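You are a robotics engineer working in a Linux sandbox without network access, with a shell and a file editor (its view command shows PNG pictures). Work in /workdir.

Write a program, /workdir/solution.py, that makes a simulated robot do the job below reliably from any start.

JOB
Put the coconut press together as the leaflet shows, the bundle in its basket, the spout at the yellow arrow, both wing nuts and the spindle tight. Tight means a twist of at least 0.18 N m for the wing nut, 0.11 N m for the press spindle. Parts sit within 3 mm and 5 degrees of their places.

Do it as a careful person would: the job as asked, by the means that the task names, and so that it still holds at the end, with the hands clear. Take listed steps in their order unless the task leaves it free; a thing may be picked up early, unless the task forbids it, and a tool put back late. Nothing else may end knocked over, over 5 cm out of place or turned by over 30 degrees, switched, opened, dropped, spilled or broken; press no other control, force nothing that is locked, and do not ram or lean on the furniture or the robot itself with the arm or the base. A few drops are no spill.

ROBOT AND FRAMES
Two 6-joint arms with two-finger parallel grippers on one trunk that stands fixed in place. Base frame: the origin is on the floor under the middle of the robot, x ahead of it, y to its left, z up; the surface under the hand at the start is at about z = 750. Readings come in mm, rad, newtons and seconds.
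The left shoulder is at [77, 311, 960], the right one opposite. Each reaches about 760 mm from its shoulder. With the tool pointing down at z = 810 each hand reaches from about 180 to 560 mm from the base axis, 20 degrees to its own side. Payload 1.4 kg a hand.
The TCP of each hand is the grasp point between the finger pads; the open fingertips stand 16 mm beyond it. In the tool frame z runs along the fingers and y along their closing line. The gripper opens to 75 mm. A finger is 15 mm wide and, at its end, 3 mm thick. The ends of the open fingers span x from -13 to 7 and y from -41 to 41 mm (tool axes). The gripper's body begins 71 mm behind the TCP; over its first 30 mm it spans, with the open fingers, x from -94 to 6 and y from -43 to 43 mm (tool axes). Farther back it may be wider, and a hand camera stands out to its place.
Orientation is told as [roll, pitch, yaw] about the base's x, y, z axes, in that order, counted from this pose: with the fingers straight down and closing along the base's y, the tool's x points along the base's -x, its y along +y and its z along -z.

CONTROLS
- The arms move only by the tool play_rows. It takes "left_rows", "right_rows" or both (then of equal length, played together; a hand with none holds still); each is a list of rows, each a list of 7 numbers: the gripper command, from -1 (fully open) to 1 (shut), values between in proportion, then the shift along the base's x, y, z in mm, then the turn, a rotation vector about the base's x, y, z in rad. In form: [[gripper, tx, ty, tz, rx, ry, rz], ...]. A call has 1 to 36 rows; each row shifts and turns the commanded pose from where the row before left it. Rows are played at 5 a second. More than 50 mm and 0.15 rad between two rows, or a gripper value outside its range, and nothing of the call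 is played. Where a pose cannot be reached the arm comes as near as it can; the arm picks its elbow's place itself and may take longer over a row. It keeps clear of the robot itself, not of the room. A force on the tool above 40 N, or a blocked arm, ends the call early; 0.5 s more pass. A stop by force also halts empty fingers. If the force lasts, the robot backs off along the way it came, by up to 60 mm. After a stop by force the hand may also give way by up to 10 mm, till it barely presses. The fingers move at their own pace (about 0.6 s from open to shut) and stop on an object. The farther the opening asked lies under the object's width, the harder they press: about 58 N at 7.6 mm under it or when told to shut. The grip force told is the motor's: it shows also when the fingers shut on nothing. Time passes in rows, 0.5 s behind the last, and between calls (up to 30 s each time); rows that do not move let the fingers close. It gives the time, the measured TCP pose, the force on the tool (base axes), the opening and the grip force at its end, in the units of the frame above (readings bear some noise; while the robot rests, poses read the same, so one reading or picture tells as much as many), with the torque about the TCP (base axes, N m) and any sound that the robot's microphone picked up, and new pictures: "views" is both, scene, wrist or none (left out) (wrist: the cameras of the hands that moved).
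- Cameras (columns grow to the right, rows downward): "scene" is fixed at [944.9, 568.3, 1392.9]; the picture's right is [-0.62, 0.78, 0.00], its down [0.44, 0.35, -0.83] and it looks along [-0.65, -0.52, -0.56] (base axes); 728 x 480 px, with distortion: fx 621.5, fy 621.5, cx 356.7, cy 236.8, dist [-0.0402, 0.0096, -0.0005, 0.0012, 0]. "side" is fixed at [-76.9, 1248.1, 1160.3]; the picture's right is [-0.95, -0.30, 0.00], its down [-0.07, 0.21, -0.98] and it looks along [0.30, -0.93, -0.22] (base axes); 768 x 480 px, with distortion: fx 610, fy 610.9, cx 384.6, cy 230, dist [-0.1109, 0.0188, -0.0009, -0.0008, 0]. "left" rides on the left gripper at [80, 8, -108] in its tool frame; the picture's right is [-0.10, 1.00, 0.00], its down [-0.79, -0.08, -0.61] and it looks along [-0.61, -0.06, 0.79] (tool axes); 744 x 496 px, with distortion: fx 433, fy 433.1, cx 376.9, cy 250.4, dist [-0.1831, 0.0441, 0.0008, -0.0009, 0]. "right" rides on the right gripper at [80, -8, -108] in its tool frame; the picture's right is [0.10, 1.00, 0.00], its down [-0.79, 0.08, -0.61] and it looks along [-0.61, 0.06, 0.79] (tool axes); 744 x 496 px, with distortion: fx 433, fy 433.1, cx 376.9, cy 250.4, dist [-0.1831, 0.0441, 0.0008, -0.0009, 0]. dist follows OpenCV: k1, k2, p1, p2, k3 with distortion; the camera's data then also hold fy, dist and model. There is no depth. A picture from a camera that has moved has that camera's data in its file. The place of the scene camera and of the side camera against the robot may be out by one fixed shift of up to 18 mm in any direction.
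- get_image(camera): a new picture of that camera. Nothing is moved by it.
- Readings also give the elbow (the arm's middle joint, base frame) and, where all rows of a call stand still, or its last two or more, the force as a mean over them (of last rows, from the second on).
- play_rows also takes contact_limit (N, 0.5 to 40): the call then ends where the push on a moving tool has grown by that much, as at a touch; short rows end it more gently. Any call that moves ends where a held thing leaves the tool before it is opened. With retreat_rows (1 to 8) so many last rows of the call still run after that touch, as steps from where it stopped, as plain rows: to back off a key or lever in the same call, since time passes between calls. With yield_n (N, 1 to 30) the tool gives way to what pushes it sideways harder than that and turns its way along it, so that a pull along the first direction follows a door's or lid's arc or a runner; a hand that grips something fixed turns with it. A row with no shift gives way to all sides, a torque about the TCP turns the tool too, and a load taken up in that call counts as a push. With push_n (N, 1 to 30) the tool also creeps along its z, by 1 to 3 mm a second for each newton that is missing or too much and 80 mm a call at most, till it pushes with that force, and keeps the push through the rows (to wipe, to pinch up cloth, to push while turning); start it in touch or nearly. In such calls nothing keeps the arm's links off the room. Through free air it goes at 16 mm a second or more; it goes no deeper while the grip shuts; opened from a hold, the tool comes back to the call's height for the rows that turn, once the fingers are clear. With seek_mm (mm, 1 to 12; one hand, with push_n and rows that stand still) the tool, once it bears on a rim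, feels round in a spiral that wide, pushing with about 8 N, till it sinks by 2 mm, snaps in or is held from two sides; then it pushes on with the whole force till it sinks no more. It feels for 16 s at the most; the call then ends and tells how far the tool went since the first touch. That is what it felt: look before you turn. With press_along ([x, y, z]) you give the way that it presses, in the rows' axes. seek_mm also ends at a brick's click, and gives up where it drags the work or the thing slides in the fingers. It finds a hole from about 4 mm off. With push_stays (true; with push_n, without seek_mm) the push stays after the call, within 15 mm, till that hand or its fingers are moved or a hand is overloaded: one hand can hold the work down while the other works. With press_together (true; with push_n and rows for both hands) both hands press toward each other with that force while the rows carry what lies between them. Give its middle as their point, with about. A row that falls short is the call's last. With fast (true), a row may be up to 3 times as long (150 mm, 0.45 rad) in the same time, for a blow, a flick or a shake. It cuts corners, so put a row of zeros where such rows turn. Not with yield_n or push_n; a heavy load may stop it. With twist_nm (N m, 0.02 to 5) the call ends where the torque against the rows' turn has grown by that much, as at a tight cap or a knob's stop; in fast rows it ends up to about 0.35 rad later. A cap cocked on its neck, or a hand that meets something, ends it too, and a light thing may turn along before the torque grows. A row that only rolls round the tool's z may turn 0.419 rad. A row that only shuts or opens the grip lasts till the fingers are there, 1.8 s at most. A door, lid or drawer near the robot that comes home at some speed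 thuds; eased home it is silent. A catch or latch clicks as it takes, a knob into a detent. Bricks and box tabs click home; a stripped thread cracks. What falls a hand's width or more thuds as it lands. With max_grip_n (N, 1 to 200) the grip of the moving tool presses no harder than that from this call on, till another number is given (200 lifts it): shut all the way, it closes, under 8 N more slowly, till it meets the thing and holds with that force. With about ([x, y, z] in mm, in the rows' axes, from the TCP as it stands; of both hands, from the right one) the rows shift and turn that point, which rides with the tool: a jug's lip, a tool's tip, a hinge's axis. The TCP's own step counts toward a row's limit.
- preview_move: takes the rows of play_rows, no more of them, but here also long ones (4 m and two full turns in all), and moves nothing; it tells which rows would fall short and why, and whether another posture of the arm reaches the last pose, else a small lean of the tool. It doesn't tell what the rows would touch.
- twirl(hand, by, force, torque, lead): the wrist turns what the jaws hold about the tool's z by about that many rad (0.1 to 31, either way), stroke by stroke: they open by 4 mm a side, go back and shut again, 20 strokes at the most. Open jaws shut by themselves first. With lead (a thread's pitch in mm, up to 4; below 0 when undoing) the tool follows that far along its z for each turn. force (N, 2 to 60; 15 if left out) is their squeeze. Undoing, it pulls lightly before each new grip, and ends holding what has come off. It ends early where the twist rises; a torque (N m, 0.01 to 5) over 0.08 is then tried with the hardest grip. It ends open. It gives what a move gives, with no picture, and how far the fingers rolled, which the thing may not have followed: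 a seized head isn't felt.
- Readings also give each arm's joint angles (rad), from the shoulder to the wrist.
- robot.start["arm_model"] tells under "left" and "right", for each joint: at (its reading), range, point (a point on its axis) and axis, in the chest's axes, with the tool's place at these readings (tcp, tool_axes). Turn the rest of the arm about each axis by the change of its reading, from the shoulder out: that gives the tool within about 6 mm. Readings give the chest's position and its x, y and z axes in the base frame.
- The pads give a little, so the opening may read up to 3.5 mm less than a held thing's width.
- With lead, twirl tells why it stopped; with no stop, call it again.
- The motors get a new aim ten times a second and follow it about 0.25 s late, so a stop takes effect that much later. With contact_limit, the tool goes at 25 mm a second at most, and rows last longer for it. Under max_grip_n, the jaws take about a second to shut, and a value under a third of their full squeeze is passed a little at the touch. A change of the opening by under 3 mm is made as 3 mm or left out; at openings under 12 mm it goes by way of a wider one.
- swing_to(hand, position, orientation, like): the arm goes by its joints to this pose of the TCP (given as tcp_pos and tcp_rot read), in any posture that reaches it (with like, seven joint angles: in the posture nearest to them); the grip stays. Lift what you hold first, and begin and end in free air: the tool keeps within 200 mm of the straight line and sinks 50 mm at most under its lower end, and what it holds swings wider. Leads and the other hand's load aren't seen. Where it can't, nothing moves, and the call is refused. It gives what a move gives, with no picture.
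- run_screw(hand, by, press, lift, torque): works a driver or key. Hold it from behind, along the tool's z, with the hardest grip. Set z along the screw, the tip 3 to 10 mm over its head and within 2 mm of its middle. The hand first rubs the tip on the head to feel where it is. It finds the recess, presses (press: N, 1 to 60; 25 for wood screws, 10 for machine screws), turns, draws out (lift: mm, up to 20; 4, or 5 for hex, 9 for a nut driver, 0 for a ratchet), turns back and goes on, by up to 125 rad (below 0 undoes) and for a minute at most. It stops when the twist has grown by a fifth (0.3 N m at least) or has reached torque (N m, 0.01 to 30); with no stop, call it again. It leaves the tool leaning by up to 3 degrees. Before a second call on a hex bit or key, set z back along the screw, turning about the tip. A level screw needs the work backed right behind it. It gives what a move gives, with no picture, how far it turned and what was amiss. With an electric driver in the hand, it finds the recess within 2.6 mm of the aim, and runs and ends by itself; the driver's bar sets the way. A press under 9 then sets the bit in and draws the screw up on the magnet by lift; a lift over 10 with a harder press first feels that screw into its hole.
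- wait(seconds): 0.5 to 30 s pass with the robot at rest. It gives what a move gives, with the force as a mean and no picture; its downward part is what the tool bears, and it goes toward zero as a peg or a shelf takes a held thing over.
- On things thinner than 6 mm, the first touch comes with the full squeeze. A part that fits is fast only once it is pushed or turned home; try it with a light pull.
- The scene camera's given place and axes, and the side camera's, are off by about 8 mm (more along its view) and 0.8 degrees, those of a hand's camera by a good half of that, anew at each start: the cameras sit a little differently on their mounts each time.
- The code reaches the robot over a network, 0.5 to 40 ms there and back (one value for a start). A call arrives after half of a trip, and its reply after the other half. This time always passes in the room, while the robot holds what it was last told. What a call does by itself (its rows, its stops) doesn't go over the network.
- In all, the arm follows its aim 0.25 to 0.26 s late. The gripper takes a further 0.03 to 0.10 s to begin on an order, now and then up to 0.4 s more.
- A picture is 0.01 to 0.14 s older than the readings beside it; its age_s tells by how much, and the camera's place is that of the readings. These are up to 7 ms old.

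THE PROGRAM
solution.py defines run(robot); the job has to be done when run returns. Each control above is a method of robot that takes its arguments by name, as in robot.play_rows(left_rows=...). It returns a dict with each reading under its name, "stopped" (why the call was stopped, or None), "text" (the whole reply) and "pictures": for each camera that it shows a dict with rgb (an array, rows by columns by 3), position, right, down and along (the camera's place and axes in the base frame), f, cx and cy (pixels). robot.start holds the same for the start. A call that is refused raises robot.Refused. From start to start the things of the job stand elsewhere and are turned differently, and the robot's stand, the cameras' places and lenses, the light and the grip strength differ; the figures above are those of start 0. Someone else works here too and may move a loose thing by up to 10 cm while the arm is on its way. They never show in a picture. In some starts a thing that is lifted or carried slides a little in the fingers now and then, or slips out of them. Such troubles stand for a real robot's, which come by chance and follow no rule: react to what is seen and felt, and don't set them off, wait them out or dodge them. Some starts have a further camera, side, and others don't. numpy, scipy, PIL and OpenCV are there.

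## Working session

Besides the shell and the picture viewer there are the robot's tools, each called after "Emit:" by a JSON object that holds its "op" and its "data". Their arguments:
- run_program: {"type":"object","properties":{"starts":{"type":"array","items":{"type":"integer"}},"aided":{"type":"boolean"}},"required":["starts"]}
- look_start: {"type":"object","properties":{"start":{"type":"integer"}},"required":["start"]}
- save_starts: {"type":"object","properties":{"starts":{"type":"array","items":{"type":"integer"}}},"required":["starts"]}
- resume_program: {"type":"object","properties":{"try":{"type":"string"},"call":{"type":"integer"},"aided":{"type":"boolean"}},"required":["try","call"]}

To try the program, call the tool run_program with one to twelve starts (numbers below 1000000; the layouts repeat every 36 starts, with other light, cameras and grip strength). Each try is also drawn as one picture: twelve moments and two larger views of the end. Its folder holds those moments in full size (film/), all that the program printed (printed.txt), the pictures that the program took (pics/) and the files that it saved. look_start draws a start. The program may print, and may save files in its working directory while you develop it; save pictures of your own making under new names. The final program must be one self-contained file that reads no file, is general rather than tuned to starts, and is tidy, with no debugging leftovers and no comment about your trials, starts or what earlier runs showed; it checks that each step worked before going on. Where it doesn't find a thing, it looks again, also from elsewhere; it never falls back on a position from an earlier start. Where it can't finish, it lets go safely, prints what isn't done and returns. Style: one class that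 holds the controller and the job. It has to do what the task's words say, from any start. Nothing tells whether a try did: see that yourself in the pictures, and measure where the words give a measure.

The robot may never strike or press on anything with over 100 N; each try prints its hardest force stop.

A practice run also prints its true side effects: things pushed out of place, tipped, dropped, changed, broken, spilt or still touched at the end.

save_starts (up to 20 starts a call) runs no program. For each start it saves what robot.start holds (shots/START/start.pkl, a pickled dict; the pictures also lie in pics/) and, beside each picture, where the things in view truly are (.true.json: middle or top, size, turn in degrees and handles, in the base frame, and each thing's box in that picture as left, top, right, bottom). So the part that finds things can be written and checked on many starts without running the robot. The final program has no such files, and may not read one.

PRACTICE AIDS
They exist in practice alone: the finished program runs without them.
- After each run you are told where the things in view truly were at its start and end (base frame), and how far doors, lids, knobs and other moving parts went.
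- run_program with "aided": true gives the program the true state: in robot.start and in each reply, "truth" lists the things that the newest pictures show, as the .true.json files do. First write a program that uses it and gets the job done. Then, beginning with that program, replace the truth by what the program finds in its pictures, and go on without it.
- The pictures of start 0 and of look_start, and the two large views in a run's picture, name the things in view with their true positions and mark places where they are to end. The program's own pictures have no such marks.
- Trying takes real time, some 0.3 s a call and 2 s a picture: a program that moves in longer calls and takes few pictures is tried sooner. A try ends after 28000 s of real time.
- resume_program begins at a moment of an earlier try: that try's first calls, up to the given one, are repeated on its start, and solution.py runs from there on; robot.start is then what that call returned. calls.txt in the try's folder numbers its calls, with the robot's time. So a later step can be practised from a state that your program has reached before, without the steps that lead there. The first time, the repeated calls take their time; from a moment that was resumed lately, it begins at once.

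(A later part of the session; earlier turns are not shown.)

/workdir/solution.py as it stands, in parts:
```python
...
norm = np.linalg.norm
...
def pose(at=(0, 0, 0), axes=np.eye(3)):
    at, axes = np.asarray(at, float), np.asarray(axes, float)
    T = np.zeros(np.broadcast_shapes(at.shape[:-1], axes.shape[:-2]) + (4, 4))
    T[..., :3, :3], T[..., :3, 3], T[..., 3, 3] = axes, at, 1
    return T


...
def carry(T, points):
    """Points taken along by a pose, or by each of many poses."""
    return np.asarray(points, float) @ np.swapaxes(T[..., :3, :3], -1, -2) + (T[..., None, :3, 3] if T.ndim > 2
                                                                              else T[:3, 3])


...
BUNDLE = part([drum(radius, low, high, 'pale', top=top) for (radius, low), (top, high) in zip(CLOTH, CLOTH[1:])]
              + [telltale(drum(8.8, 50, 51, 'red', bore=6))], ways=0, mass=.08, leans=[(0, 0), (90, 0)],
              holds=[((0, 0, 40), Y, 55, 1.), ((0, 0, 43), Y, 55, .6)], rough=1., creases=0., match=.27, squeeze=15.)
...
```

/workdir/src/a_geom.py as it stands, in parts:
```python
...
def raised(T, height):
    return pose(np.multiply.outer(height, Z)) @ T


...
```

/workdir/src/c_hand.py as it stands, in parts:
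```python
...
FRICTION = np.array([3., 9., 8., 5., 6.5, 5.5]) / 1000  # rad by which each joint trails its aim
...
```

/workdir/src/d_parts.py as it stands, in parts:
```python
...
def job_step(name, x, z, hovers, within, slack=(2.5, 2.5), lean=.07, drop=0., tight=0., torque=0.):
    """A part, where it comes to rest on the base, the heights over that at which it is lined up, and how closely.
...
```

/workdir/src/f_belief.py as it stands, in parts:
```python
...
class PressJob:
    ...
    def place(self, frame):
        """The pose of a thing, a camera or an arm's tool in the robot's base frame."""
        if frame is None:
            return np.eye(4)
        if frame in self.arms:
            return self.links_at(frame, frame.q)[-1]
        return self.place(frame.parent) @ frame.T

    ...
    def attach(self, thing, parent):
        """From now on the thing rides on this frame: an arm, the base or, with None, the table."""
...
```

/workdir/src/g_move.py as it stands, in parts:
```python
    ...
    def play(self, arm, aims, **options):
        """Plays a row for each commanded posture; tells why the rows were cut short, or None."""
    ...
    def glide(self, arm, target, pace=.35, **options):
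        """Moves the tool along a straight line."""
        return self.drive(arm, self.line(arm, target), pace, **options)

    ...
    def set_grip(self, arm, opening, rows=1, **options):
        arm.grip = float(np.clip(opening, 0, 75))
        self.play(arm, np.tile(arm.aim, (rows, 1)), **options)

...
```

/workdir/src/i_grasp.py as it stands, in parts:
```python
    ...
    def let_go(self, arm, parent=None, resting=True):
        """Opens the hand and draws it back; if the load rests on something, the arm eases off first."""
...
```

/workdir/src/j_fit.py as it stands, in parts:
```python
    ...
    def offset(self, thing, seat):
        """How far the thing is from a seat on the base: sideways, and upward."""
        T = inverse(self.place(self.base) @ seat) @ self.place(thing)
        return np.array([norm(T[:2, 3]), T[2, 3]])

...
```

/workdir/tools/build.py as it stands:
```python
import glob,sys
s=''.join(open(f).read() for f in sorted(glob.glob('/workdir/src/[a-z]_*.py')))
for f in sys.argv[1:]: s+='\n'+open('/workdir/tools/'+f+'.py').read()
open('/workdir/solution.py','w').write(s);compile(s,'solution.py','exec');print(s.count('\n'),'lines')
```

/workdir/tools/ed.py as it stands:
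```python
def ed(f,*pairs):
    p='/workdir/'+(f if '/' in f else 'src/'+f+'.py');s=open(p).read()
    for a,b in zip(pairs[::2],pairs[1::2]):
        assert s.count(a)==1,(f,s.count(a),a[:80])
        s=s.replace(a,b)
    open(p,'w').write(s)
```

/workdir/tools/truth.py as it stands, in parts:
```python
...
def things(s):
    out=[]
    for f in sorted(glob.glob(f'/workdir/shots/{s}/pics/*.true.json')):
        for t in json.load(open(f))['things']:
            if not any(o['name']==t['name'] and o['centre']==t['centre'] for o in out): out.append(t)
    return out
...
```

Emit:
{"op": "resume_program", "data": {"try": "049_start189", "call": 153, "aided": true}}

```text
start 189: the program ran to its end; ended at 263 s after 2 calls; force stops 0; side effects: press basket is still touched; picture: runs/053_start189/film.png
truly, at the start (base frame, mm): press base middle [414.0, -5.0, 830.0], turned -175.0 degrees; spouted drip pan middle [519.0, 238.0, 770.0], turned -155.0 degrees; punched press basket middle [335.0, 163.0, 795.0], turned -122.0 degrees; grated coconut bundle middle [295.0, 406.0, 782.0], turned 146.0 degrees; pressing plate middle [459.0, 354.0, 783.0], turned -85.0 degrees; spacer tube middle [520.0, -266.0, 815.0], turned -98.0 degrees; spacer tube middle [511.0, -325.0, 815.0], turned -98.0 degrees; cross beam middle [267.0, -225.0, 768.0], turned -107.0 degrees; wing nut middle [455.0, -340.0, 770.0], turned 87.0 degrees; wing nut middle [302.0, -388.0, 770.0], turned -15.0 degrees; press spindle middle [552.0, -437.0, 767.0], turned 63.0 degrees; coconut press parts board middle [450.0, 271.0, 754.0], turned -85.0 degrees; coconut press parts board middle [418.0, -337.0, 769.0], turned -98.0 degrees
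truly, at the end (base frame, mm): press base middle [414.0, -5.0, 830.0], turned -175.0 degrees; spouted drip pan middle [413.0, 9.0, 777.0], turned -174.0 degrees; punched press basket middle [414.0, -3.0, 806.0], turned -122.0 degrees; grated coconut bundle middle [411.0, -3.0, 800.0], turned -60.0 degrees; pressing plate middle [459.0, 354.0, 783.0], turned -85.0 degrees; spacer tube middle [520.0, -266.0, 815.0], turned -98.0 degrees; spacer tube middle [511.0, -325.0, 815.0], turned -98.0 degrees; cross beam middle [267.0, -225.0, 768.0], turned -107.0 degrees; wing nut middle [455.0, -340.0, 770.0], turned 87.0 degrees; wing nut middle [302.0, -388.0, 770.0], turned -15.0 degrees; press spindle middle [552.0, -437.0, 767.0], turned 63.0 degrees; coconut press parts board middle [418.0, -337.0, 769.0], turned -98.0 degrees; coconut press parts board middle [450.0, 271.0, 754.0], turned -85.0 degrees; coconut press leaflet middle [752.0, 16.0, 883.0], turned -96.0 degrees
press base [414.0, -5.0, 830.0] 0
punched press basket [414.0, -3.0, 806.0] 0
grated coconut bundle [411.0, -3.0, 800.0] 0
63.8 [416.5, -8.8, 829.8]
```

```bash
cd /workdir; cp tmp/solution_049.py solution.py
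```

```text
(no output)
```

```bash
cd /workdir; for f in runs/*/log.txt; do awk -v f=$f '/===== bundle/{on=1} /===== plate/{on=0} on&&/set_in .* bundle => \(.released/{r=1; rel=$0} on&&r&&/take .* bundle/{print f; print "   " substr(rel,1,110); print "   " substr($0,1,140); r=0} ' $f; done | tail -40; echo; echo "--- shift while rising with fingers just free (051)"; for f in runs/051_*/log.txt; do grep "BUN set_grip" $f | head -2 | grep -o "o[0-9.]* true \[[^]]*\]" | tr '\n' ' '; grep "BUN draw_back" $f | head -1 | grep -o "true \[[^]]*\]"; done
```

```text
runs/051_start175/log.txt
    191  335.0 set_in left bundle => ('released', '[5.1 -2.9 28.5 ] y153.0 l3.1') cpu2.9
    205  378.4 take left bundle => (True, 'F[2.3 0.3 1.1] M[-0.04  0.03 -0.04] o58.5', '[-0.6 -12.8 -0.2 2.1 0.4 -0.4]') cpu0.6

--- shift while rising with fingers just free (051)
o59.1 true [  3.   0. -30.] o66.4 true [  3.   0. -30.] true [  3.   0. -30.]
o60.0 true [  0.   0. -30.] o66.0 true [  0.   0. -30.] true [  0.   0. -30.]
o60.0 true [ -1.  -2. -30.] o66.1 true [ -1.  -2. -30.] true [ -1.  -2. -30.]
o58.1 true [  1.  -1. -30.] o65.8 true [  0.  -1. -30.] true [  0.  -1. -30.]
o60.1 true [  0.  -1. -30.] o66.0 true [  0.  -1. -30.] true [  0.  -1. -30.]
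o60.0 true [ -4.   1. -30.] o66.1 true [ -4.   1. -30.] true [ -4.   1. -30.]
o59.6 true [  0.  -1. -30.] o65.8 true [  0.  -1. -30.] true [  0.  -1. -30.]
o59.4 true [  5.  -3. -30.] o65.7 true [  5.  -3. -30.] true [  5.  -3. -30.]
o58.4 true [ -1.   2. -30.] o65.9 true [ -1.   2. -30.] true [ -1.   2. -30.]
o59.1 true [  0.   1. -30.] o66.1 true [  0.   1. -30.] true [  0.   1. -30.]
o58.8 true [  0.   0. -30.] o66.1 true [  0.   0. -30.] true [  0.   0. -30.]
o58.8 true [ -1.   0. -30.] o66.0 true [ -1.   0. -30.] true [ -1.   0. -30.]
```

```bash
cd /workdir/tools; diff -r ../tmp/src_049 ../src && cat > /tmp/p3.py <<'EOF'
from ed import ed
ed('d_parts',
"job_step('bundle', 0, 25, [68, 0], 1., (5, 9), lean=.3, drop=5), job_step('plate', 0, 76, [21], .7, (3, 4)),",
"job_step('bundle', 0, 25, [68, 0, 0], 1., (16, 9), lean=.3, drop=5),  # no room to grip it again in the basket\n"
"         job_step('plate', 0, 76, [21], .7, (3, 4)),")
ed('i_grasp',
'''    def let_go(self, arm, parent=None, resting=True):
        """Opens the hand and draws it back; if the load rests on something, the arm eases off first."""
        thing = arm.load
        if resting:
            self.play(arm, np.tile(arm.q + np.clip(arm.aim - arm.q, -FRICTION / 2, FRICTION / 2), (2, 1)))
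        self.attach(thing, parent)
''','''    def let_go(self, arm, parent=None, drop=0.):
        """Opens the hand and draws it back; if the load rests on something, the arm eases off first.

        If it has to drop, the fingers are hemmed in: they only just come free, and rise before they open wide."""
        thing = arm.load
        if not drop:
            self.play(arm, np.tile(arm.q + np.clip(arm.aim - arm.q, -FRICTION / 2, FRICTION / 2), (2, 1)))
        self.attach(thing, parent)
        if drop:
            self.set_grip(arm, arm.opening + 5)
            thing.T = raised(thing.T, -drop)
            self.glide(arm, raised(self.place(arm), 10), .1)
''')
ed('j_fit',
"""            self.let_go(arm, self.base, resting=not step.drop)
            thing.T = raised(thing.T, -step.drop)
""","""            self.let_go(arm, self.base, step.drop)
""")
ed('l_job',
"""        print('Not done: '""","""        if 'bundle' not in undone and self.offset(self.things['bundle'], self.things['basket'].T)[0] > 3:
            undone.append('centring the bundle in its basket')
        print('Not done: '""")
EOF
PYTHONPATH=. python3 /tmp/p3.py && python3 build.py dev full bund; awk 'length>120' ../src/*.py
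```

```text
2063 lines
```

Emit:
{"op": "run_program", "data": {"starts": [189,180,143,111,118,114,179,188,175,108,109,117], "aided": true}}

```text
start 189: the program ran to its end; ended at 258 s after 158 calls; force stops 0; side effects: none; picture: runs/054_start189/film.png
truly, at the start (base frame, mm): press base middle [414.0, -5.0, 830.0], turned -175.0 degrees; spouted drip pan middle [519.0, 238.0, 770.0], turned -155.0 degrees; punched press basket middle [335.0, 163.0, 795.0], turned -122.0 degrees; grated coconut bundle middle [295.0, 406.0, 782.0], turned 146.0 degrees; pressing plate middle [459.0, 354.0, 783.0], turned -85.0 degrees; spacer tube middle [520.0, -266.0, 815.0], turned -98.0 degrees; spacer tube middle [511.0, -325.0, 815.0], turned -98.0 degrees; cross beam middle [267.0, -225.0, 768.0], turned -107.0 degrees; wing nut middle [455.0, -340.0, 770.0], turned 87.0 degrees; wing nut middle [302.0, -388.0, 770.0], turned -15.0 degrees; press spindle middle [552.0, -437.0, 767.0], turned 63.0 degrees; coconut press parts board middle [450.0, 271.0, 754.0], turned -85.0 degrees; coconut press parts board middle [418.0, -337.0, 769.0], turned -98.0 degrees
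truly, at the end (base frame, mm): press base middle [414.0, -5.0, 830.0], turned -175.0 degrees; spouted drip pan middle [413.0, 8.0, 777.0], turned -175.0 degrees; punched press basket middle [413.0, -4.0, 806.0], turned 29.0 degrees; grated coconut bundle middle [413.0, -5.0, 800.0], turned -8.0 degrees; pressing plate middle [459.0, 354.0, 783.0], turned -85.0 degrees; spacer tube middle [520.0, -266.0, 815.0], turned -98.0 degrees; spacer tube middle [511.0, -325.0, 815.0], turned -98.0 degrees; cross beam middle [267.0, -225.0, 768.0], turned -107.0 degrees; wing nut middle [455.0, -340.0, 770.0], turned 87.0 degrees; wing nut middle [302.0, -388.0, 770.0], turned -15.0 degrees; press spindle middle [552.0, -437.0, 767.0], turned 63.0 degrees; coconut press parts board middle [418.0, -337.0, 769.0], turned -98.0 degrees; coconut press parts board middle [450.0, 271.0, 754.0], turned -85.0 degrees; coconut press leaflet middle [752.0, 16.0, 883.0], turned -96.0 degrees

start 180: the program ran to its end; ended at 228 s after 137 calls; force stops 0; side effects: none; picture: runs/054_start180/film.png
truly, at the start (base frame, mm): press base middle [390.0, 26.0, 830.0], turned 18.0 degrees; spouted drip pan middle [469.0, 241.0, 770.0], turned -70.0 degrees; punched press basket middle [294.0, 282.0, 795.0], turned 101.0 degrees; grated coconut bundle middle [225.0, 395.0, 784.0], turned -132.0 degrees; pressing plate middle [405.0, 471.0, 783.0], turned 98.0 degrees; spacer tube middle [461.0, -179.0, 815.0], turned -83.0 degrees; spacer tube middle [469.0, -239.0, 815.0], turned -83.0 degrees; cross beam middle [527.0, -202.0, 770.0], turned -79.0 degrees; wing nut middle [269.0, -248.0, 770.0], turned -149.0 degrees; wing nut middle [280.0, -373.0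, 770.0], turned 165.0 degrees; press spindle middle [454.0, -357.0, 769.0], turned 51.0 degrees; coconut press parts board middle [384.0, 326.0, 754.0], turned -86.0 degrees; coconut press parts board middle [383.0, -275.0, 769.0], turned -83.0 degrees; coconut press leaflet middle [700.0, 16.0, 883.0], turned -90.0 degrees
truly, at the end (base frame, mm): press base middle [390.0, 26.0, 830.0], turned 18.0 degrees; spouted drip pan middle [395.0, 14.0, 777.0], turned 18.0 degrees; punched press basket middle [391.0, 26.0, 806.0], turned 132.0 degrees; grated coconut bundle middle [390.0, 25.0, 800.0], turned -171.0 degrees; pressing plate middle [405.0, 471.0, 783.0], turned 98.0 degrees; spacer tube middle [461.0, -179.0, 815.0], turned -83.0 degrees; spacer tube middle [469.0, -239.0, 815.0], turned -83.0 degrees; cross beam middle [527.0, -202.0, 770.0], turned -79.0 degrees; wing nut middle [269.0, -248.0, 770.0], turned -149.0 degrees; wing nut middle [280.0, -373.0, 770.0], turned 165.0 degrees; press spindle middle [454.0, -357.0, 769.0], turned 51.0 degrees; coconut press parts board middle [383.0, -275.0, 769.0], turned -83.0 degrees; coconut press leaflet middle [700.0, 16.0, 883.0], turned -90.0 degrees; coconut press parts board middle [384.0, 326.0, 754.0], turned -86.0 degrees

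start 143: the program ran to its end; ended at 258 s after 151 calls; force stops 0; side effects: none; picture: runs/054_start143/film.png
truly, at the start (base frame, mm): press base middle [400.0, -37.0, 830.0], turned 165.0 degrees; spouted drip pan middle [506.0, 196.0, 770.0], turned -165.0 degrees; punched press basket middle [316.0, 186.0, 795.0], turned 157.0 degrees; grated coconut bundle middle [361.0, 352.0, 784.0], turned 55.0 degrees; pressing plate middle [467.0, 321.0, 783.0], turned -95.0 degrees; spacer tube middle [502.0, -235.0, 815.0], turned -94.0 degrees; spacer tube middle [498.0, -295.0, 815.0], turned -94.0 degrees; cross beam middle [391.0, -312.0, 770.0], turned -94.0 degrees; wing nut middle [298.0, -304.0, 770.0], turned 50.0 degrees; wing nut middle [295.0, -449.0, 766.0], turned -66.0 degrees; press spindle middle [559.0, -330.0, 767.0], turned -30.0 degrees; coconut press parts board middle [444.0, 241.0, 754.0], turned -95.0 degrees; coconut press parts board middle [406.0, -313.0, 769.0], turned -94.0 degrees
truly, at the end (base frame, mm): press base middle [400.0, -37.0, 830.0], turned 165.0 degrees; spouted drip pan middle [404.0, -24.0, 777.0], turned 164.0 degrees; punched press basket middle [401.0, -36.0, 806.0], turned 110.0 degrees; grated coconut bundle middle [400.0, -37.0, 800.0], turned 63.0 degrees; pressing plate middle [467.0, 321.0, 783.0], turned -95.0 degrees; spacer tube middle [502.0, -235.0, 815.0], turned -94.0 degrees; spacer tube middle [498.0, -295.0, 815.0], turned -94.0 degrees; cross beam middle [391.0, -312.0, 770.0], turned -94.0 degrees; wing nut middle [335.0, -380.0, 770.0], turned 39.0 degrees; wing nut middle [295.0, -449.0, 766.0], turned -66.0 degrees; press spindle middle [559.0, -330.0,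 767.0], turned -30.0 degrees; coconut press parts board middle [406.0, -313.0, 769.0], turned -94.0 degrees; coconut press parts board middle [444.0, 241.0, 754.0], turned -95.0 degrees; coconut press leaflet middle [734.0, 78.0, 883.0], turned -90.0 degrees

start 111: the program ran to its end; ended at 372 s after 206 calls; force stops 0; side effects: none; picture: runs/054_start111/film.png
truly, at the start (base frame, mm): press base middle [468.0, -100.0, 830.0], turned -36.0 degrees; spouted drip pan middle [497.0, 121.0, 770.0], turned 84.0 degrees; punched press basket middle [331.0, 163.0, 795.0], turned 96.0 degrees; grated coconut bundle middle [320.0, 303.0, 784.0], turned 12.0 degrees; pressing plate middle [466.0, 317.0, 783.0], turned 85.0 degrees; spacer tube middle [506.0, -302.0, 815.0], turned -93.0 degrees; spacer tube middle [504.0, -362.0, 815.0], turned -93.0 degrees; cross beam middle [397.0, -382.0, 770.0], turned -93.0 degrees; wing nut middle [283.0, -274.0, 770.0], turned 71.0 degrees; wing nut middle [328.0, -476.0, 770.0], turned 71.0 degrees; press spindle middle [432.0, -524.0, 766.0], turned 119.0 degrees; coconut press parts board middle [412.0, -383.0, 769.0], turned -93.0 degrees; coconut press parts board middle [427.0, 192.0, 754.0], turned -92.0 degrees; narrow steel tray middle [460.0, 733.0, 761.0], turned -90.0 degrees
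truly, at the end (base frame, mm): press base middle [468.0, -100.0, 830.0], turned -36.0 degrees; spouted drip pan middle [462.0, -110.0, 777.0], turned -36.0 degrees; punched press basket middle [469.0, -101.0, 806.0], turned -40.0 degrees; grated coconut bundle middle [467.0, -101.0, 800.0], turned 57.0 degrees; pressing plate middle [466.0, 317.0, 783.0], turned 85.0 degrees; spacer tube middle [506.0, -302.0, 815.0], turned -93.0 degrees; spacer tube middle [504.0, -362.0, 815.0], turned -93.0 degrees; cross beam middle [397.0, -382.0, 770.0], turned -93.0 degrees; wing nut middle [283.0, -274.0, 770.0], turned 71.0 degrees; wing nut middle [328.0, -476.0, 770.0], turned 71.0 degrees; press spindle middle [432.0, -524.0, 766.0], turned 119.0 degrees; coconut press parts board middle [427.0, 192.0, 754.0], turned -92.0 degrees; coconut press leaflet middle [736.0, -109.0, 883.0], turned -88.0 degrees; coconut press parts board middle [412.0, -383.0, 769.0], turned -93.0 degrees

start 118: the program ran to its end; ended at 266 s after 158 calls; force stops 0; side effects: none; picture: runs/054_start118/film.png
truly, at the start (base frame, mm): press base middle [482.0, -29.0, 830.0], turned -15.0 degrees; spouted drip pan middle [579.0, 242.0, 770.0], turned 62.0 degrees; punched press basket middle [397.0, 217.0, 795.0], turned -60.0 degrees; grated coconut bundle middle [408.0, 368.0, 784.0], turned 113.0 degrees; pressing plate middle [531.0, 397.0, 783.0], turned -83.0 degrees; spacer tube middle [615.0, -227.0, 815.0], turned -90.0 degrees; spacer tube middle [615.0, -287.0, 815.0], turned -90.0 degrees; cross beam middle [436.0, -342.0, 770.0], turned -94.0 degrees; wing nut middle [342.0, -280.0, 760.0], turned 85.0 degrees; wing nut middle [378.0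, -366.0, 770.0], turned -106.0 degrees; press spindle middle [590.0, -427.0, 769.0], turned 71.0 degrees; coconut press parts board middle [525.0, -311.0, 769.0], turned -90.0 degrees; coconut press parts board middle [526.0, 314.0, 754.0], turned -83.0 degrees
truly, at the end (base frame, mm): press base middle [482.0, -29.0, 830.0], turned -15.0 degrees; spouted drip pan middle [479.0, -42.0, 777.0], turned -15.0 degrees; punched press basket middle [483.0, -30.0, 806.0], turned -51.0 degrees; grated coconut bundle middle [481.0, -29.0, 800.0], turned 113.0 degrees; pressing plate middle [531.0, 397.0, 783.0], turned -83.0 degrees; spacer tube middle [615.0, -227.0, 815.0], turned -90.0 degrees; spacer tube middle [615.0, -287.0, 815.0], turned -90.0 degrees; cross beam middle [436.0, -342.0, 770.0], turned -94.0 degrees; wing nut middle [342.0, -280.0, 760.0], turned 85.0 degrees; wing nut middle [378.0, -366.0, 770.0], turned -106.0 degrees; press spindle middle [590.0, -427.0, 769.0], turned 71.0 degrees; coconut press parts board middle [525.0, -311.0, 769.0], turned -90.0 degrees; coconut press parts board middle [526.0, 314.0, 754.0], turned -83.0 degrees; coconut press leaflet middle [852.0, 39.0, 883.0], turned -100.0 degrees

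start 114: the program ran to its end; ended at 455 s after 262 calls; force stops 0; side effects: none; picture: runs/054_start114/film.png
truly, at the start (base frame, mm): press base middle [437.0, -115.0, 830.0], turned -57.0 degrees; spouted drip pan middle [519.0, 136.0, 770.0], turned -160.0 degrees; punched press basket middle [318.0, 114.0, 795.0], turned 10.0 degrees; grated coconut bundle middle [307.0, 282.0, 784.0], turned 174.0 degrees; pressing plate middle [529.0, 294.0, 783.0], turned 83.0 degrees; spacer tube middle [518.0, -338.0, 815.0], turned -90.0 degrees; spacer tube middle [519.0, -398.0, 815.0], turned -90.0 degrees; cross beam middle [448.0, -436.0, 770.0], turned 109.0 degrees; wing nut middle [263.0, -370.0, 762.0], turned -97.0 degrees; wing nut middle [354.0, -462.0, 770.0], turned 7.0 degrees; press spindle middle [578.0, -531.0, 767.0], turned 126.0 degrees; coconut press parts board middle [453.0, 174.0, 754.0], turned -90.0 degrees; coconut press parts board middle [429.0, -423.0, 769.0], turned -90.0 degrees
truly, at the end (base frame, mm): press base middle [437.0, -115.0, 830.0], turned -57.0 degrees; spouted drip pan middle [427.0, -122.0, 777.0], turned -56.0 degrees; punched press basket middle [438.0, -115.0, 806.0], turned -65.0 degrees; grated coconut bundle middle [437.0, -114.0, 800.0], turned 179.0 degrees; pressing plate middle [529.0, 294.0, 783.0], turned 83.0 degrees; spacer tube middle [518.0, -338.0, 815.0], turned -90.0 degrees; spacer tube middle [519.0, -398.0, 815.0], turned -90.0 degrees; cross beam middle [448.0, -436.0, 770.0], turned 109.0 degrees; wing nut middle [263.0, -370.0, 762.0], turned -97.0 degrees; wing nut middle [354.0, -462.0, 770.0], turned 7.0 degrees; press spindle middle [578.0, -531.0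, 767.0], turned 126.0 degrees; coconut press parts board middle [454.0, 174.0, 754.0], turned -90.0 degrees; coconut press leaflet middle [731.0, -79.0, 883.0], turned -89.0 degrees; coconut press parts board middle [429.0, -423.0, 769.0], turned -90.0 degrees

start 179: the program ran to its end; ended at 293 s after 179 calls; force stops 0; side effects: none; picture: runs/054_start179/film.png
truly, at the start (base frame, mm): press base middle [400.0, -38.0, 830.0], turned 165.0 degrees; spouted drip pan middle [506.0, 196.0, 770.0], turned -165.0 degrees; punched press basket middle [316.0, 185.0, 795.0], turned 157.0 degrees; grated coconut bundle middle [362.0, 352.0, 784.0], turned 55.0 degrees; pressing plate middle [467.0, 321.0, 783.0], turned -95.0 degrees; spacer tube middle [502.0, -235.0, 815.0], turned -94.0 degrees; spacer tube middle [497.0, -295.0, 815.0], turned -94.0 degrees; cross beam middle [391.0, -312.0, 770.0], turned -94.0 degrees; wing nut middle [298.0, -304.0, 770.0], turned 50.0 degrees; wing nut middle [295.0, -449.0, 766.0], turned -66.0 degrees; press spindle middle [559.0, -330.0, 767.0], turned -30.0 degrees; coconut press parts board middle [444.0, 241.0, 754.0], turned -95.0 degrees; coconut press parts board middle [406.0, -313.0, 769.0], turned -94.0 degrees
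truly, at the end (base frame, mm): press base middle [400.0, -38.0, 830.0], turned 165.0 degrees; spouted drip pan middle [403.0, -25.0, 777.0], turned 166.0 degrees; punched press basket middle [399.0, -37.0, 806.0], turned 146.0 degrees; grated coconut bundle middle [399.0, -37.0, 800.0], turned 61.0 degrees; pressing plate middle [467.0, 321.0, 783.0], turned -95.0 degrees; spacer tube middle [502.0, -235.0, 815.0], turned -94.0 degrees; spacer tube middle [497.0, -295.0, 815.0], turned -94.0 degrees; cross beam middle [391.0, -312.0, 770.0], turned -94.0 degrees; wing nut middle [298.0, -304.0, 770.0], turned 50.0 degrees; wing nut middle [295.0, -449.0, 766.0], turned -66.0 degrees; press spindle middle [559.0, -330.0, 767.0], turned -30.0 degrees; coconut press parts board middle [406.0, -313.0, 769.0], turned -94.0 degrees; coconut press parts board middle [444.0, 241.0, 754.0], turned -95.0 degrees; coconut press leaflet middle [734.0, 77.0, 883.0], turned -90.0 degrees

start 188: the program ran to its end; ended at 241 s after 144 calls; force stops 0; side effects: none; picture: runs/054_start188/film.png
truly, at the start (base frame, mm): press base middle [513.0, 92.0, 830.0], turned 40.0 degrees; spouted drip pan middle [621.0, 351.0, 770.0], turned 116.0 degrees; punched press basket middle [385.0, 314.0, 795.0], turned -78.0 degrees; grated coconut bundle middle [395.0, 478.0, 784.0], turned -51.0 degrees; pressing plate middle [509.0, 516.0, 783.0], turned -165.0 degrees; spacer tube middle [631.0, -125.0, 815.0], turned -86.0 degrees; spacer tube middle [635.0, -185.0, 815.0], turned -86.0 degrees; cross beam middle [513.0, -317.0, 770.0], turned -94.0 degrees; wing nut middle [478.0, -163.0, 770.0], turned 61.0 degrees; wing nut middle [364.0, -210.0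, 762.0], turned 117.0 degrees; press spindle middle [596.0, -355.0, 765.0], turned -92.0 degrees; coconut press parts board middle [521.0, 410.0, 754.0], turned -86.0 degrees; coconut press parts board middle [547.0, -216.0, 769.0], turned -86.0 degrees
truly, at the end (base frame, mm): press base middle [513.0, 92.0, 830.0], turned 40.0 degrees; spouted drip pan middle [522.0, 83.0, 777.0], turned 40.0 degrees; punched press basket middle [514.0, 92.0, 806.0], turned -163.0 degrees; grated coconut bundle middle [513.0, 92.0, 800.0], turned -12.0 degrees; pressing plate middle [509.0, 516.0, 783.0], turned -165.0 degrees; spacer tube middle [631.0, -125.0, 815.0], turned -86.0 degrees; spacer tube middle [635.0, -185.0, 815.0], turned -86.0 degrees; cross beam middle [513.0, -317.0, 770.0], turned -94.0 degrees; wing nut middle [478.0, -163.0, 770.0], turned 61.0 degrees; wing nut middle [364.0, -210.0, 762.0], turned 117.0 degrees; press spindle middle [596.0, -355.0, 765.0], turned -92.0 degrees; coconut press parts board middle [547.0, -216.0, 769.0], turned -86.0 degrees; coconut press parts board middle [521.0, 410.0, 754.0], turned -86.0 degrees; coconut press leaflet middle [836.0, -28.0, 883.0], turned -92.0 degrees

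start 175: the program ran to its end; ended at 341 s after 194 calls; force stops 0; side effects: none; picture: runs/054_start175/film.png
truly, at the start (base frame, mm): press base middle [561.0, -71.0, 830.0], turned 9.0 degrees; spouted drip pan middle [540.0, 180.0, 770.0], turned 111.0 degrees; punched press basket middle [377.0, 87.0, 794.0], turned 4.0 degrees; grated coconut bundle middle [361.0, 287.0, 784.0], turned 119.0 degrees; pressing plate middle [537.0, 387.0, 782.0], turned -143.0 degrees; spacer tube middle [549.0, -306.0, 815.0], turned -77.0 degrees; spacer tube middle [563.0, -365.0, 815.0], turned -77.0 degrees; cross beam middle [452.0, -351.0, 770.0], turned -101.0 degrees; wing nut middle [358.0, -428.0, 770.0], turned -75.0 degrees; wing nut middle [428.0, -504.0, 770.0], turned -8.0 degrees; press spindle middle [615.0, -477.0, 769.0], turned 8.0 degrees; coconut press parts board middle [475.0, 237.0, 754.0], turned -90.0 degrees; coconut press parts board middle [481.0, -409.0, 769.0], turned -77.0 degrees
truly, at the end (base frame, mm): press base middle [494.0, -79.0, 830.0], turned 13.0 degrees; spouted drip pan middle [497.0, -90.0, 777.0], turned 13.0 degrees; punched press basket middle [494.0, -77.0, 806.0], turned 62.0 degrees; grated coconut bundle middle [492.0, -79.0, 800.0], turned 103.0 degrees; pressing plate middle [537.0, 387.0, 782.0], turned -143.0 degrees; spacer tube middle [549.0, -306.0, 815.0], turned -77.0 degrees; spacer tube middle [563.0, -365.0, 815.0], turned -77.0 degrees; cross beam middle [452.0, -351.0, 770.0], turned -101.0 degrees; wing nut middle [358.0, -428.0, 770.0], turned -75.0 degrees; wing nut middle [428.0, -504.0, 770.0], turned -8.0 degrees; press spindle middle [615.0, -477.0, 769.0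], turned 8.0 degrees; coconut press parts board middle [481.0, -409.0, 769.0], turned -77.0 degrees; coconut press leaflet middle [797.0, -67.0, 883.0], turned -91.0 degrees; coconut press parts board middle [475.0, 237.0, 754.0], turned -90.0 degrees

start 108: the program ran to its end; ended at 222 s after 138 calls; force stops 0; side effects: none; picture: runs/054_start108/film.png
truly, at the start (base frame, mm): press base middle [390.0, 26.0, 830.0], turned 18.0 degrees; spouted drip pan middle [469.0, 241.0, 770.0], turned -70.0 degrees; punched press basket middle [294.0, 282.0, 795.0], turned 101.0 degrees; grated coconut bundle middle [225.0, 395.0, 784.0], turned -132.0 degrees; pressing plate middle [405.0, 471.0, 783.0], turned 98.0 degrees; spacer tube middle [461.0, -179.0, 815.0], turned -83.0 degrees; spacer tube middle [469.0, -239.0, 815.0], turned -83.0 degrees; cross beam middle [527.0, -202.0, 770.0], turned -79.0 degrees; wing nut middle [269.0, -248.0, 770.0], turned -149.0 degrees; wing nut middle [280.0, -373.0, 770.0], turned 165.0 degrees; press spindle middle [454.0, -357.0, 769.0], turned 51.0 degrees; coconut press parts board middle [384.0, 326.0, 754.0], turned -86.0 degrees; coconut press parts board middle [383.0, -275.0, 769.0], turned -83.0 degrees; coconut press leaflet middle [700.0, 16.0, 883.0], turned -90.0 degrees
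truly, at the end (base frame, mm): press base middle [390.0, 26.0, 830.0], turned 18.0 degrees; spouted drip pan middle [394.0, 13.0, 777.0], turned 18.0 degrees; punched press basket middle [390.0, 25.0, 806.0], turned 106.0 degrees; grated coconut bundle middle [390.0, 27.0, 800.0], turned 135.0 degrees; pressing plate middle [405.0, 471.0, 783.0], turned 98.0 degrees; spacer tube middle [461.0, -179.0, 815.0], turned -83.0 degrees; spacer tube middle [469.0, -239.0, 815.0], turned -83.0 degrees; cross beam middle [527.0, -202.0, 770.0], turned -79.0 degrees; wing nut middle [269.0, -248.0, 770.0], turned -149.0 degrees; wing nut middle [280.0, -373.0, 770.0], turned 165.0 degrees; press spindle middle [454.0, -357.0, 769.0], turned 51.0 degrees; coconut press parts board middle [383.0, -275.0, 769.0], turned -83.0 degrees; coconut press leaflet middle [700.0, 16.0, 883.0], turned -90.0 degrees; coconut press parts board middle [384.0, 326.0, 754.0], turned -86.0 degrees

start 109: the program ran to its end; ended at 314 s after 178 calls; force stops 0; side effects: none; picture: runs/054_start109/film.png
truly, at the start (base frame, mm): press base middle [356.0, -33.0, 830.0], turned -84.0 degrees; spouted drip pan middle [407.0, 287.0, 770.0], turned -151.0 degrees; punched press basket middle [273.0, 178.0, 795.0], turned -81.0 degrees; grated coconut bundle middle [243.0, 351.0, 784.0], turned -161.0 degrees; pressing plate middle [339.0, 399.0, 783.0], turned -81.0 degrees; spacer tube middle [417.0, -246.0, 815.0], turned -92.0 degrees; spacer tube middle [415.0, -306.0, 815.0], turned -92.0 degrees; cross beam middle [230.0, -457.0, 770.0], turned -172.0 degrees; wing nut middle [293.0, -266.0, 770.0], turned 88.0 degrees; wing nut middle [183.0, -366.0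, 770.0], turned 52.0 degrees; press spindle middle [484.0, -303.0, 766.0], turned -68.0 degrees; coconut press parts board middle [324.0, -328.0, 769.0], turned -92.0 degrees; coconut press parts board middle [336.0, 315.0, 754.0], turned -81.0 degrees; coconut press leaflet middle [650.0, 17.0, 883.0], turned -92.0 degrees
truly, at the end (base frame, mm): press base middle [356.0, -33.0, 830.0], turned -84.0 degrees; spouted drip pan middle [344.0, -35.0, 777.0], turned -84.0 degrees; punched press basket middle [357.0, -33.0, 806.0], turned -47.0 degrees; grated coconut bundle middle [355.0, -35.0, 800.0], turned -132.0 degrees; pressing plate middle [339.0, 399.0, 783.0], turned -81.0 degrees; spacer tube middle [417.0, -246.0, 815.0], turned -92.0 degrees; spacer tube middle [415.0, -306.0, 815.0], turned -92.0 degrees; cross beam middle [230.0, -457.0, 770.0], turned -172.0 degrees; wing nut middle [293.0, -266.0, 770.0], turned 88.0 degrees; wing nut middle [183.0, -366.0, 770.0], turned 52.0 degrees; press spindle middle [484.0, -303.0, 766.0], turned -68.0 degrees; coconut press parts board middle [324.0, -328.0, 769.0], turned -92.0 degrees; coconut press leaflet middle [650.0, 17.0, 883.0], turned -92.0 degrees; coconut press parts board middle [336.0, 315.0, 754.0], turned -81.0 degrees

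start 117: the program ran to its end; ended at 243 s after 146 calls; force stops 0; side effects: none; picture: runs/054_start117/film.png
truly, at the start (base frame, mm): press base middle [414.0, -5.0, 830.0], turned -175.0 degrees; spouted drip pan middle [519.0, 238.0, 770.0], turned -155.0 degrees; punched press basket middle [335.0, 163.0, 795.0], turned -122.0 degrees; grated coconut bundle middle [295.0, 406.0, 782.0], turned 146.0 degrees; pressing plate middle [459.0, 354.0, 783.0], turned -85.0 degrees; spacer tube middle [520.0, -266.0, 815.0], turned -98.0 degrees; spacer tube middle [511.0, -325.0, 815.0], turned -98.0 degrees; cross beam middle [267.0, -225.0, 768.0], turned -107.0 degrees; wing nut middle [455.0, -340.0, 770.0], turned 87.0 degrees; wing nut middle [302.0, -388.0, 770.0], turned -15.0 degrees; press spindle middle [552.0, -437.0, 767.0], turned 63.0 degrees; coconut press parts board middle [450.0, 271.0, 754.0], turned -85.0 degrees; coconut press parts board middle [418.0, -337.0, 769.0], turned -98.0 degrees
truly, at the end (base frame, mm): press base middle [414.0, -5.0, 830.0], turned -175.0 degrees; spouted drip pan middle [414.0, 8.0, 777.0], turned -175.0 degrees; punched press basket middle [415.0, -5.0, 806.0], turned -150.0 degrees; grated coconut bundle middle [415.0, -4.0, 800.0], turned -70.0 degrees; pressing plate middle [459.0, 354.0, 783.0], turned -85.0 degrees; spacer tube middle [520.0, -266.0, 815.0], turned -98.0 degrees; spacer tube middle [511.0, -325.0, 815.0], turned -98.0 degrees; cross beam middle [267.0, -225.0, 768.0], turned -107.0 degrees; wing nut middle [455.0, -340.0, 770.0], turned 87.0 degrees; wing nut middle [302.0, -388.0, 770.0], turned -15.0 degrees; press spindle middle [552.0, -437.0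, 767.0], turned 63.0 degrees; coconut press parts board middle [450.0, 271.0, 754.0], turned -85.0 degrees; coconut press parts board middle [418.0, -337.0, 769.0], turned -98.0 degrees; coconut press leaflet middle [752.0, 16.0, 883.0], turned -96.0 degrees
```

```bash
cd /workdir; cp tmp/solution_049.py solution.py; r=$(ls runs | tail -1 | cut -c1-3); for f in runs/${r}_*/log.txt; do echo $f $(awk '/===== bundle/,0' $f | grep "plan_grip" | tail -1 | cut -c33-85); grep "BUN hover" $f | tail -1 | cut -c17-120;  grep "BUN set_grip" $f | head -1 | cut -c17-120; grep "BUN set_in" $f | tail -1 | cut -c17-120; done
```

```text
runs/054_start108/log.txt left m0.20 tcp[ 0. 1. 54.] z[ 0.22 -0.02 -0.98] x[-0
hover o54.6 true [  0.   1. -24.] t 0 basket [  0.  -1. -24.] 0 belief [  0.5   0.3 -22.5] l0.2
set_grip o59.6 true [  0.   1. -30.] t 0 basket [  0.  -1. -24.] 0 belief [  0.5   0.3 -22.5] l0.2
set_in o65.8 true [  0.   1. -30.] t 0 basket [  0.  -1. -24.] 0 belief [  0.5   1.7 -28. ] l1.2
runs/054_start109/log.txt left m0.52 tcp[ 0. 1. 51.] z[ 0.15 -0.12 -0.98] x[-0
hover o54.8 true [  0.  -1. -25.] t 2 basket [  1.   0. -24.] 0 belief [ -0.1  -0.5 -23.9] l0.4
set_grip o59.8 true [ -1.  -2. -30.] t 0 basket [  1.   0. -24.] 0 belief [ -0.1  -0.5 -23.9] l0.4
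set_in o65.8 true [ -1.  -2. -30.] t 0 basket [  1.   0. -24.] 0 belief [  1.2  -0.1 -28.8] l1.6
runs/054_start111/log.txt right m0.54 tcp[-3. 0. 50.] z[ 0.07 -0.39 -0.92] x[-
hover o55.1 true [  0.   0. -27.] t 2 basket [  1.  -1. -24.] 0 belief [ -0.5   0.7 -24.6] l0.3
set_grip o60.0 true [ -1.  -1. -30.] t 0 basket [  1.  -1. -24.] 0 belief [ -0.5   0.7 -24.6] l0.3
set_in o66.1 true [ -1.  -1. -30.] t 0 basket [  1.  -1. -24.] 0 belief [ -2.2  -0.1 -28.4] l2.0
runs/054_start114/log.txt left m0.14 tcp[ 5. -1. 52.] z[ 0.13 -0.56 -0.82] x[-0
hover o54.6 true [  1.   0. -26.] t 2 basket [  1.   0. -24.] 0 belief [  0.1   1.1 -24.9] l1.1
set_grip o59.8 true [  0.   1. -30.] t 0 basket [  1.   0. -24.] 0 belief [  0.1   1.1 -24.9] l1.1
set_in o65.8 true [  0.   1. -30.] t 0 basket [  1.   0. -24.] 0 belief [ -1.1   0.2 -27.2] l2.0
runs/054_start117/log.txt left m0.52 tcp[ 1. -3. 50.] z[-0.06 0.17 -0.98] x[ 0
hover o55.2 true [  1.   1. -25.] t 1 basket [  1.   0. -24.] 0 belief [  0.3  -0.2 -23.7] l0.1
set_grip o60.1 true [  1.   1. -30.] t 0 basket [  1.   0. -24.] 0 belief [  0.3  -0.2 -23.7] l0.1
set_in o66.3 true [  1.   1. -30.] t 0 basket [  1.   0. -24.] 0 belief [  0.6   0.2 -27.6] l0.1
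runs/054_start118/log.txt left m0.43 tcp[ 0. 3. 50.] z[ 0.26 -0.29 -0.92] x[-0
hover o55.4 true [  0.   0. -22.] t 1 basket [  1.  -1. -24.] 0 belief [  0.6   0.2 -21.5] l0.4
set_grip o60.3 true [ -1.   0. -30.] t 0 basket [  1.  -1. -24.] 0 belief [  0.6   0.2 -21.5] l0.4
set_in o66.4 true [ -1.   0. -30.] t 0 basket [  1.  -1. -24.] 0 belief [ -0.7   0.5 -26.6] l1.5
runs/054_start143/log.txt left m0.53 tcp[ 0. 3. 50.] z[ 0.23 -0.31 -0.92] x[-0
hover o55.1 true [  1.   1. -25.] t 1 basket [  1.   1. -24.] 0 belief [  0.6   0.4 -23.9] l0.6
set_grip o60.1 true [  0.   0. -30.] t 0 basket [  1.   1. -24.] 0 belief [  0.6   0.4 -23.9] l0.6
set_in o66.1 true [  0.   0. -30.] t 0 basket [  1.   1. -24.] 0 belief [ -0.5  -0.5 -29.2] l1.5
runs/054_start175/log.txt left m0.25 tcp[-0. -5. 49.] z[ 0.44 -0.35 -0.83] x[-0
hover o55.4 true [  0.   1. -22.] t 1 basket [  0.   2. -23.] 0 belief [  0.1   0.2 -22.2] l0.6
set_grip o60.1 true [ -2.   0. -30.] t 0 basket [  0.   2. -23.] 0 belief [  0.1   0.2 -22.2] l0.6
set_in o66.4 true [ -2.   0. -30.] t 0 basket [  0.   2. -24.] 0 belief [ -1.6  -0.8 -25.7] l1.3
runs/054_start179/log.txt left m0.58 tcp[ 0. 3. 50.] z[ 0.22 -0.31 -0.93] x[-0
hover o55.1 true [  0.   0. -26.] t 1 basket [ -1.   1. -24.] 0 belief [  0.6  -0.5 -25.9] l0.5
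set_grip o60.1 true [ -1.   1. -30.] t 0 basket [ -1.   1. -24.] 0 belief [  0.6  -0.5 -25.9] l0.5
set_in o66.0 true [ -1.   1. -30.] t 0 basket [ -1.   1. -24.] 0 belief [ -0.6  -0.4 -29.5] l1.1
runs/054_start180/log.txt left m0.32 tcp[-0. -1. 51.] z[ 0.19 0.01 -0.98] x[-0
hover o54.9 true [  0.   0. -23.] t 2 basket [  1.   0. -24.] 0 belief [  0.1   0.  -22.4] l0.8
set_grip o59.8 true [  0.  -1. -30.] t 0 basket [  1.   0. -24.] 0 belief [  0.1   0.  -22.4] l0.8
set_in o65.8 true [  0.  -1. -30.] t 0 basket [  1.   0. -24.] 0 belief [ -0.3   0.3 -27.3] l2.4
runs/054_start188/log.txt left m0.35 tcp[ 0. 3. 50.] z[ 0.34 -0.21 -0.92] x[-0
hover o55.2 true [  0.   0. -28.] t 1 basket [  1.   0. -24.] 0 belief [  0.2  -0.  -26.9] l0.2
set_grip o60.2 true [  0.   0. -30.] t 0 basket [  1.   0. -24.] 0 belief [  0.2  -0.  -26.9] l0.2
set_in o66.1 true [  0.   0. -30.] t 0 basket [  1.   0. -24.] 0 belief [  1.9   0.3 -30.8] l0.9
runs/054_start189/log.txt left m0.66 tcp[ 0. 3. 50.] z[-0.03 0.13 -0.99] x[ 0
hover o55.1 true [ -1.  -1. -25.] t 1 basket [ -1.   1. -24.] 0 belief [  0.   -1.1 -24.6] l0.3
set_grip o60.0 true [ -1.   0. -30.] t 0 basket [ -1.   1. -24.] 0 belief [  0.   -1.1 -24.6] l0.3
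set_in o66.0 true [ -1.   0. -30.] t 0 basket [ -1.   1. -24.] 0 belief [ -0.9  -0.6 -27.5] l0.8
```

```bash
cd /workdir/tools; cat > /tmp/p4.py <<'EOF'
from ed import ed
ed('l_job',"self.offset(self.things['bundle'], self.things['basket'].T)[0] > 3:","norm(carry(self.things['bundle'].T, BUNDLE.middle)[:2]) > 3:")
EOF
PYTHONPATH=. python3 /tmp/p4.py && python3 build.py; cd ..; awk 'length>120' solution.py; diff tmp/solution_049.py solution.py; cp solution.py tmp/solution_055.py; rm -rf tmp/src_055; cp -r src tmp/src_055; python3 -B -c "
import solution as s, numpy as np
print(s.BUNDLE.middle, s.norm(s.carry(s.pose([3,4,25]), s.BUNDLE.middle)[:2]))"
```

```text
1953 lines
773c773,774
<          job_step('bundle', 0, 25, [68, 0], 1., (5, 9), lean=.3, drop=5), job_step('plate', 0, 76, [21], .7, (3, 4)),
---
>          job_step('bundle', 0, 25, [68, 0, 0], 1., (16, 9), lean=.3, drop=5),  # no room to grip it again in the basket
>          job_step('plate', 0, 76, [21], .7, (3, 4)),
1578,1579c1579,1582
<     def let_go(self, arm, parent=None, resting=True):
<         """Opens the hand and draws it back; if the load rests on something, the arm eases off first."""
---
>     def let_go(self, arm, parent=None, drop=0.):
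>         """Opens the hand and draws it back; if the load rests on something, the arm eases off first.
> 
>         If it has to drop, the fingers are hemmed in: they only just come free, and rise before they open wide."""
1581c1584
<         if resting:
---
>         if not drop:
1583a1587,1590
>         if drop:
>             self.set_grip(arm, arm.opening + 5)
>             thing.T = raised(thing.T, -drop)
>             self.glide(arm, raised(self.place(arm), 10), .1)
1737,1738c1744
<             self.let_go(arm, self.base, resting=not step.drop)
<             thing.T = raised(thing.T, -step.drop)
---
>             self.let_go(arm, self.base, step.drop)
1939a1946,1947
>         if 'bundle' not in undone and norm(carry(self.things['bundle'].T, BUNDLE.middle)[:2]) > 3:
>             undone.append('centring the bundle in its basket')
[ 0.03734803  0.         25.5       ] 5.022497690144834
```

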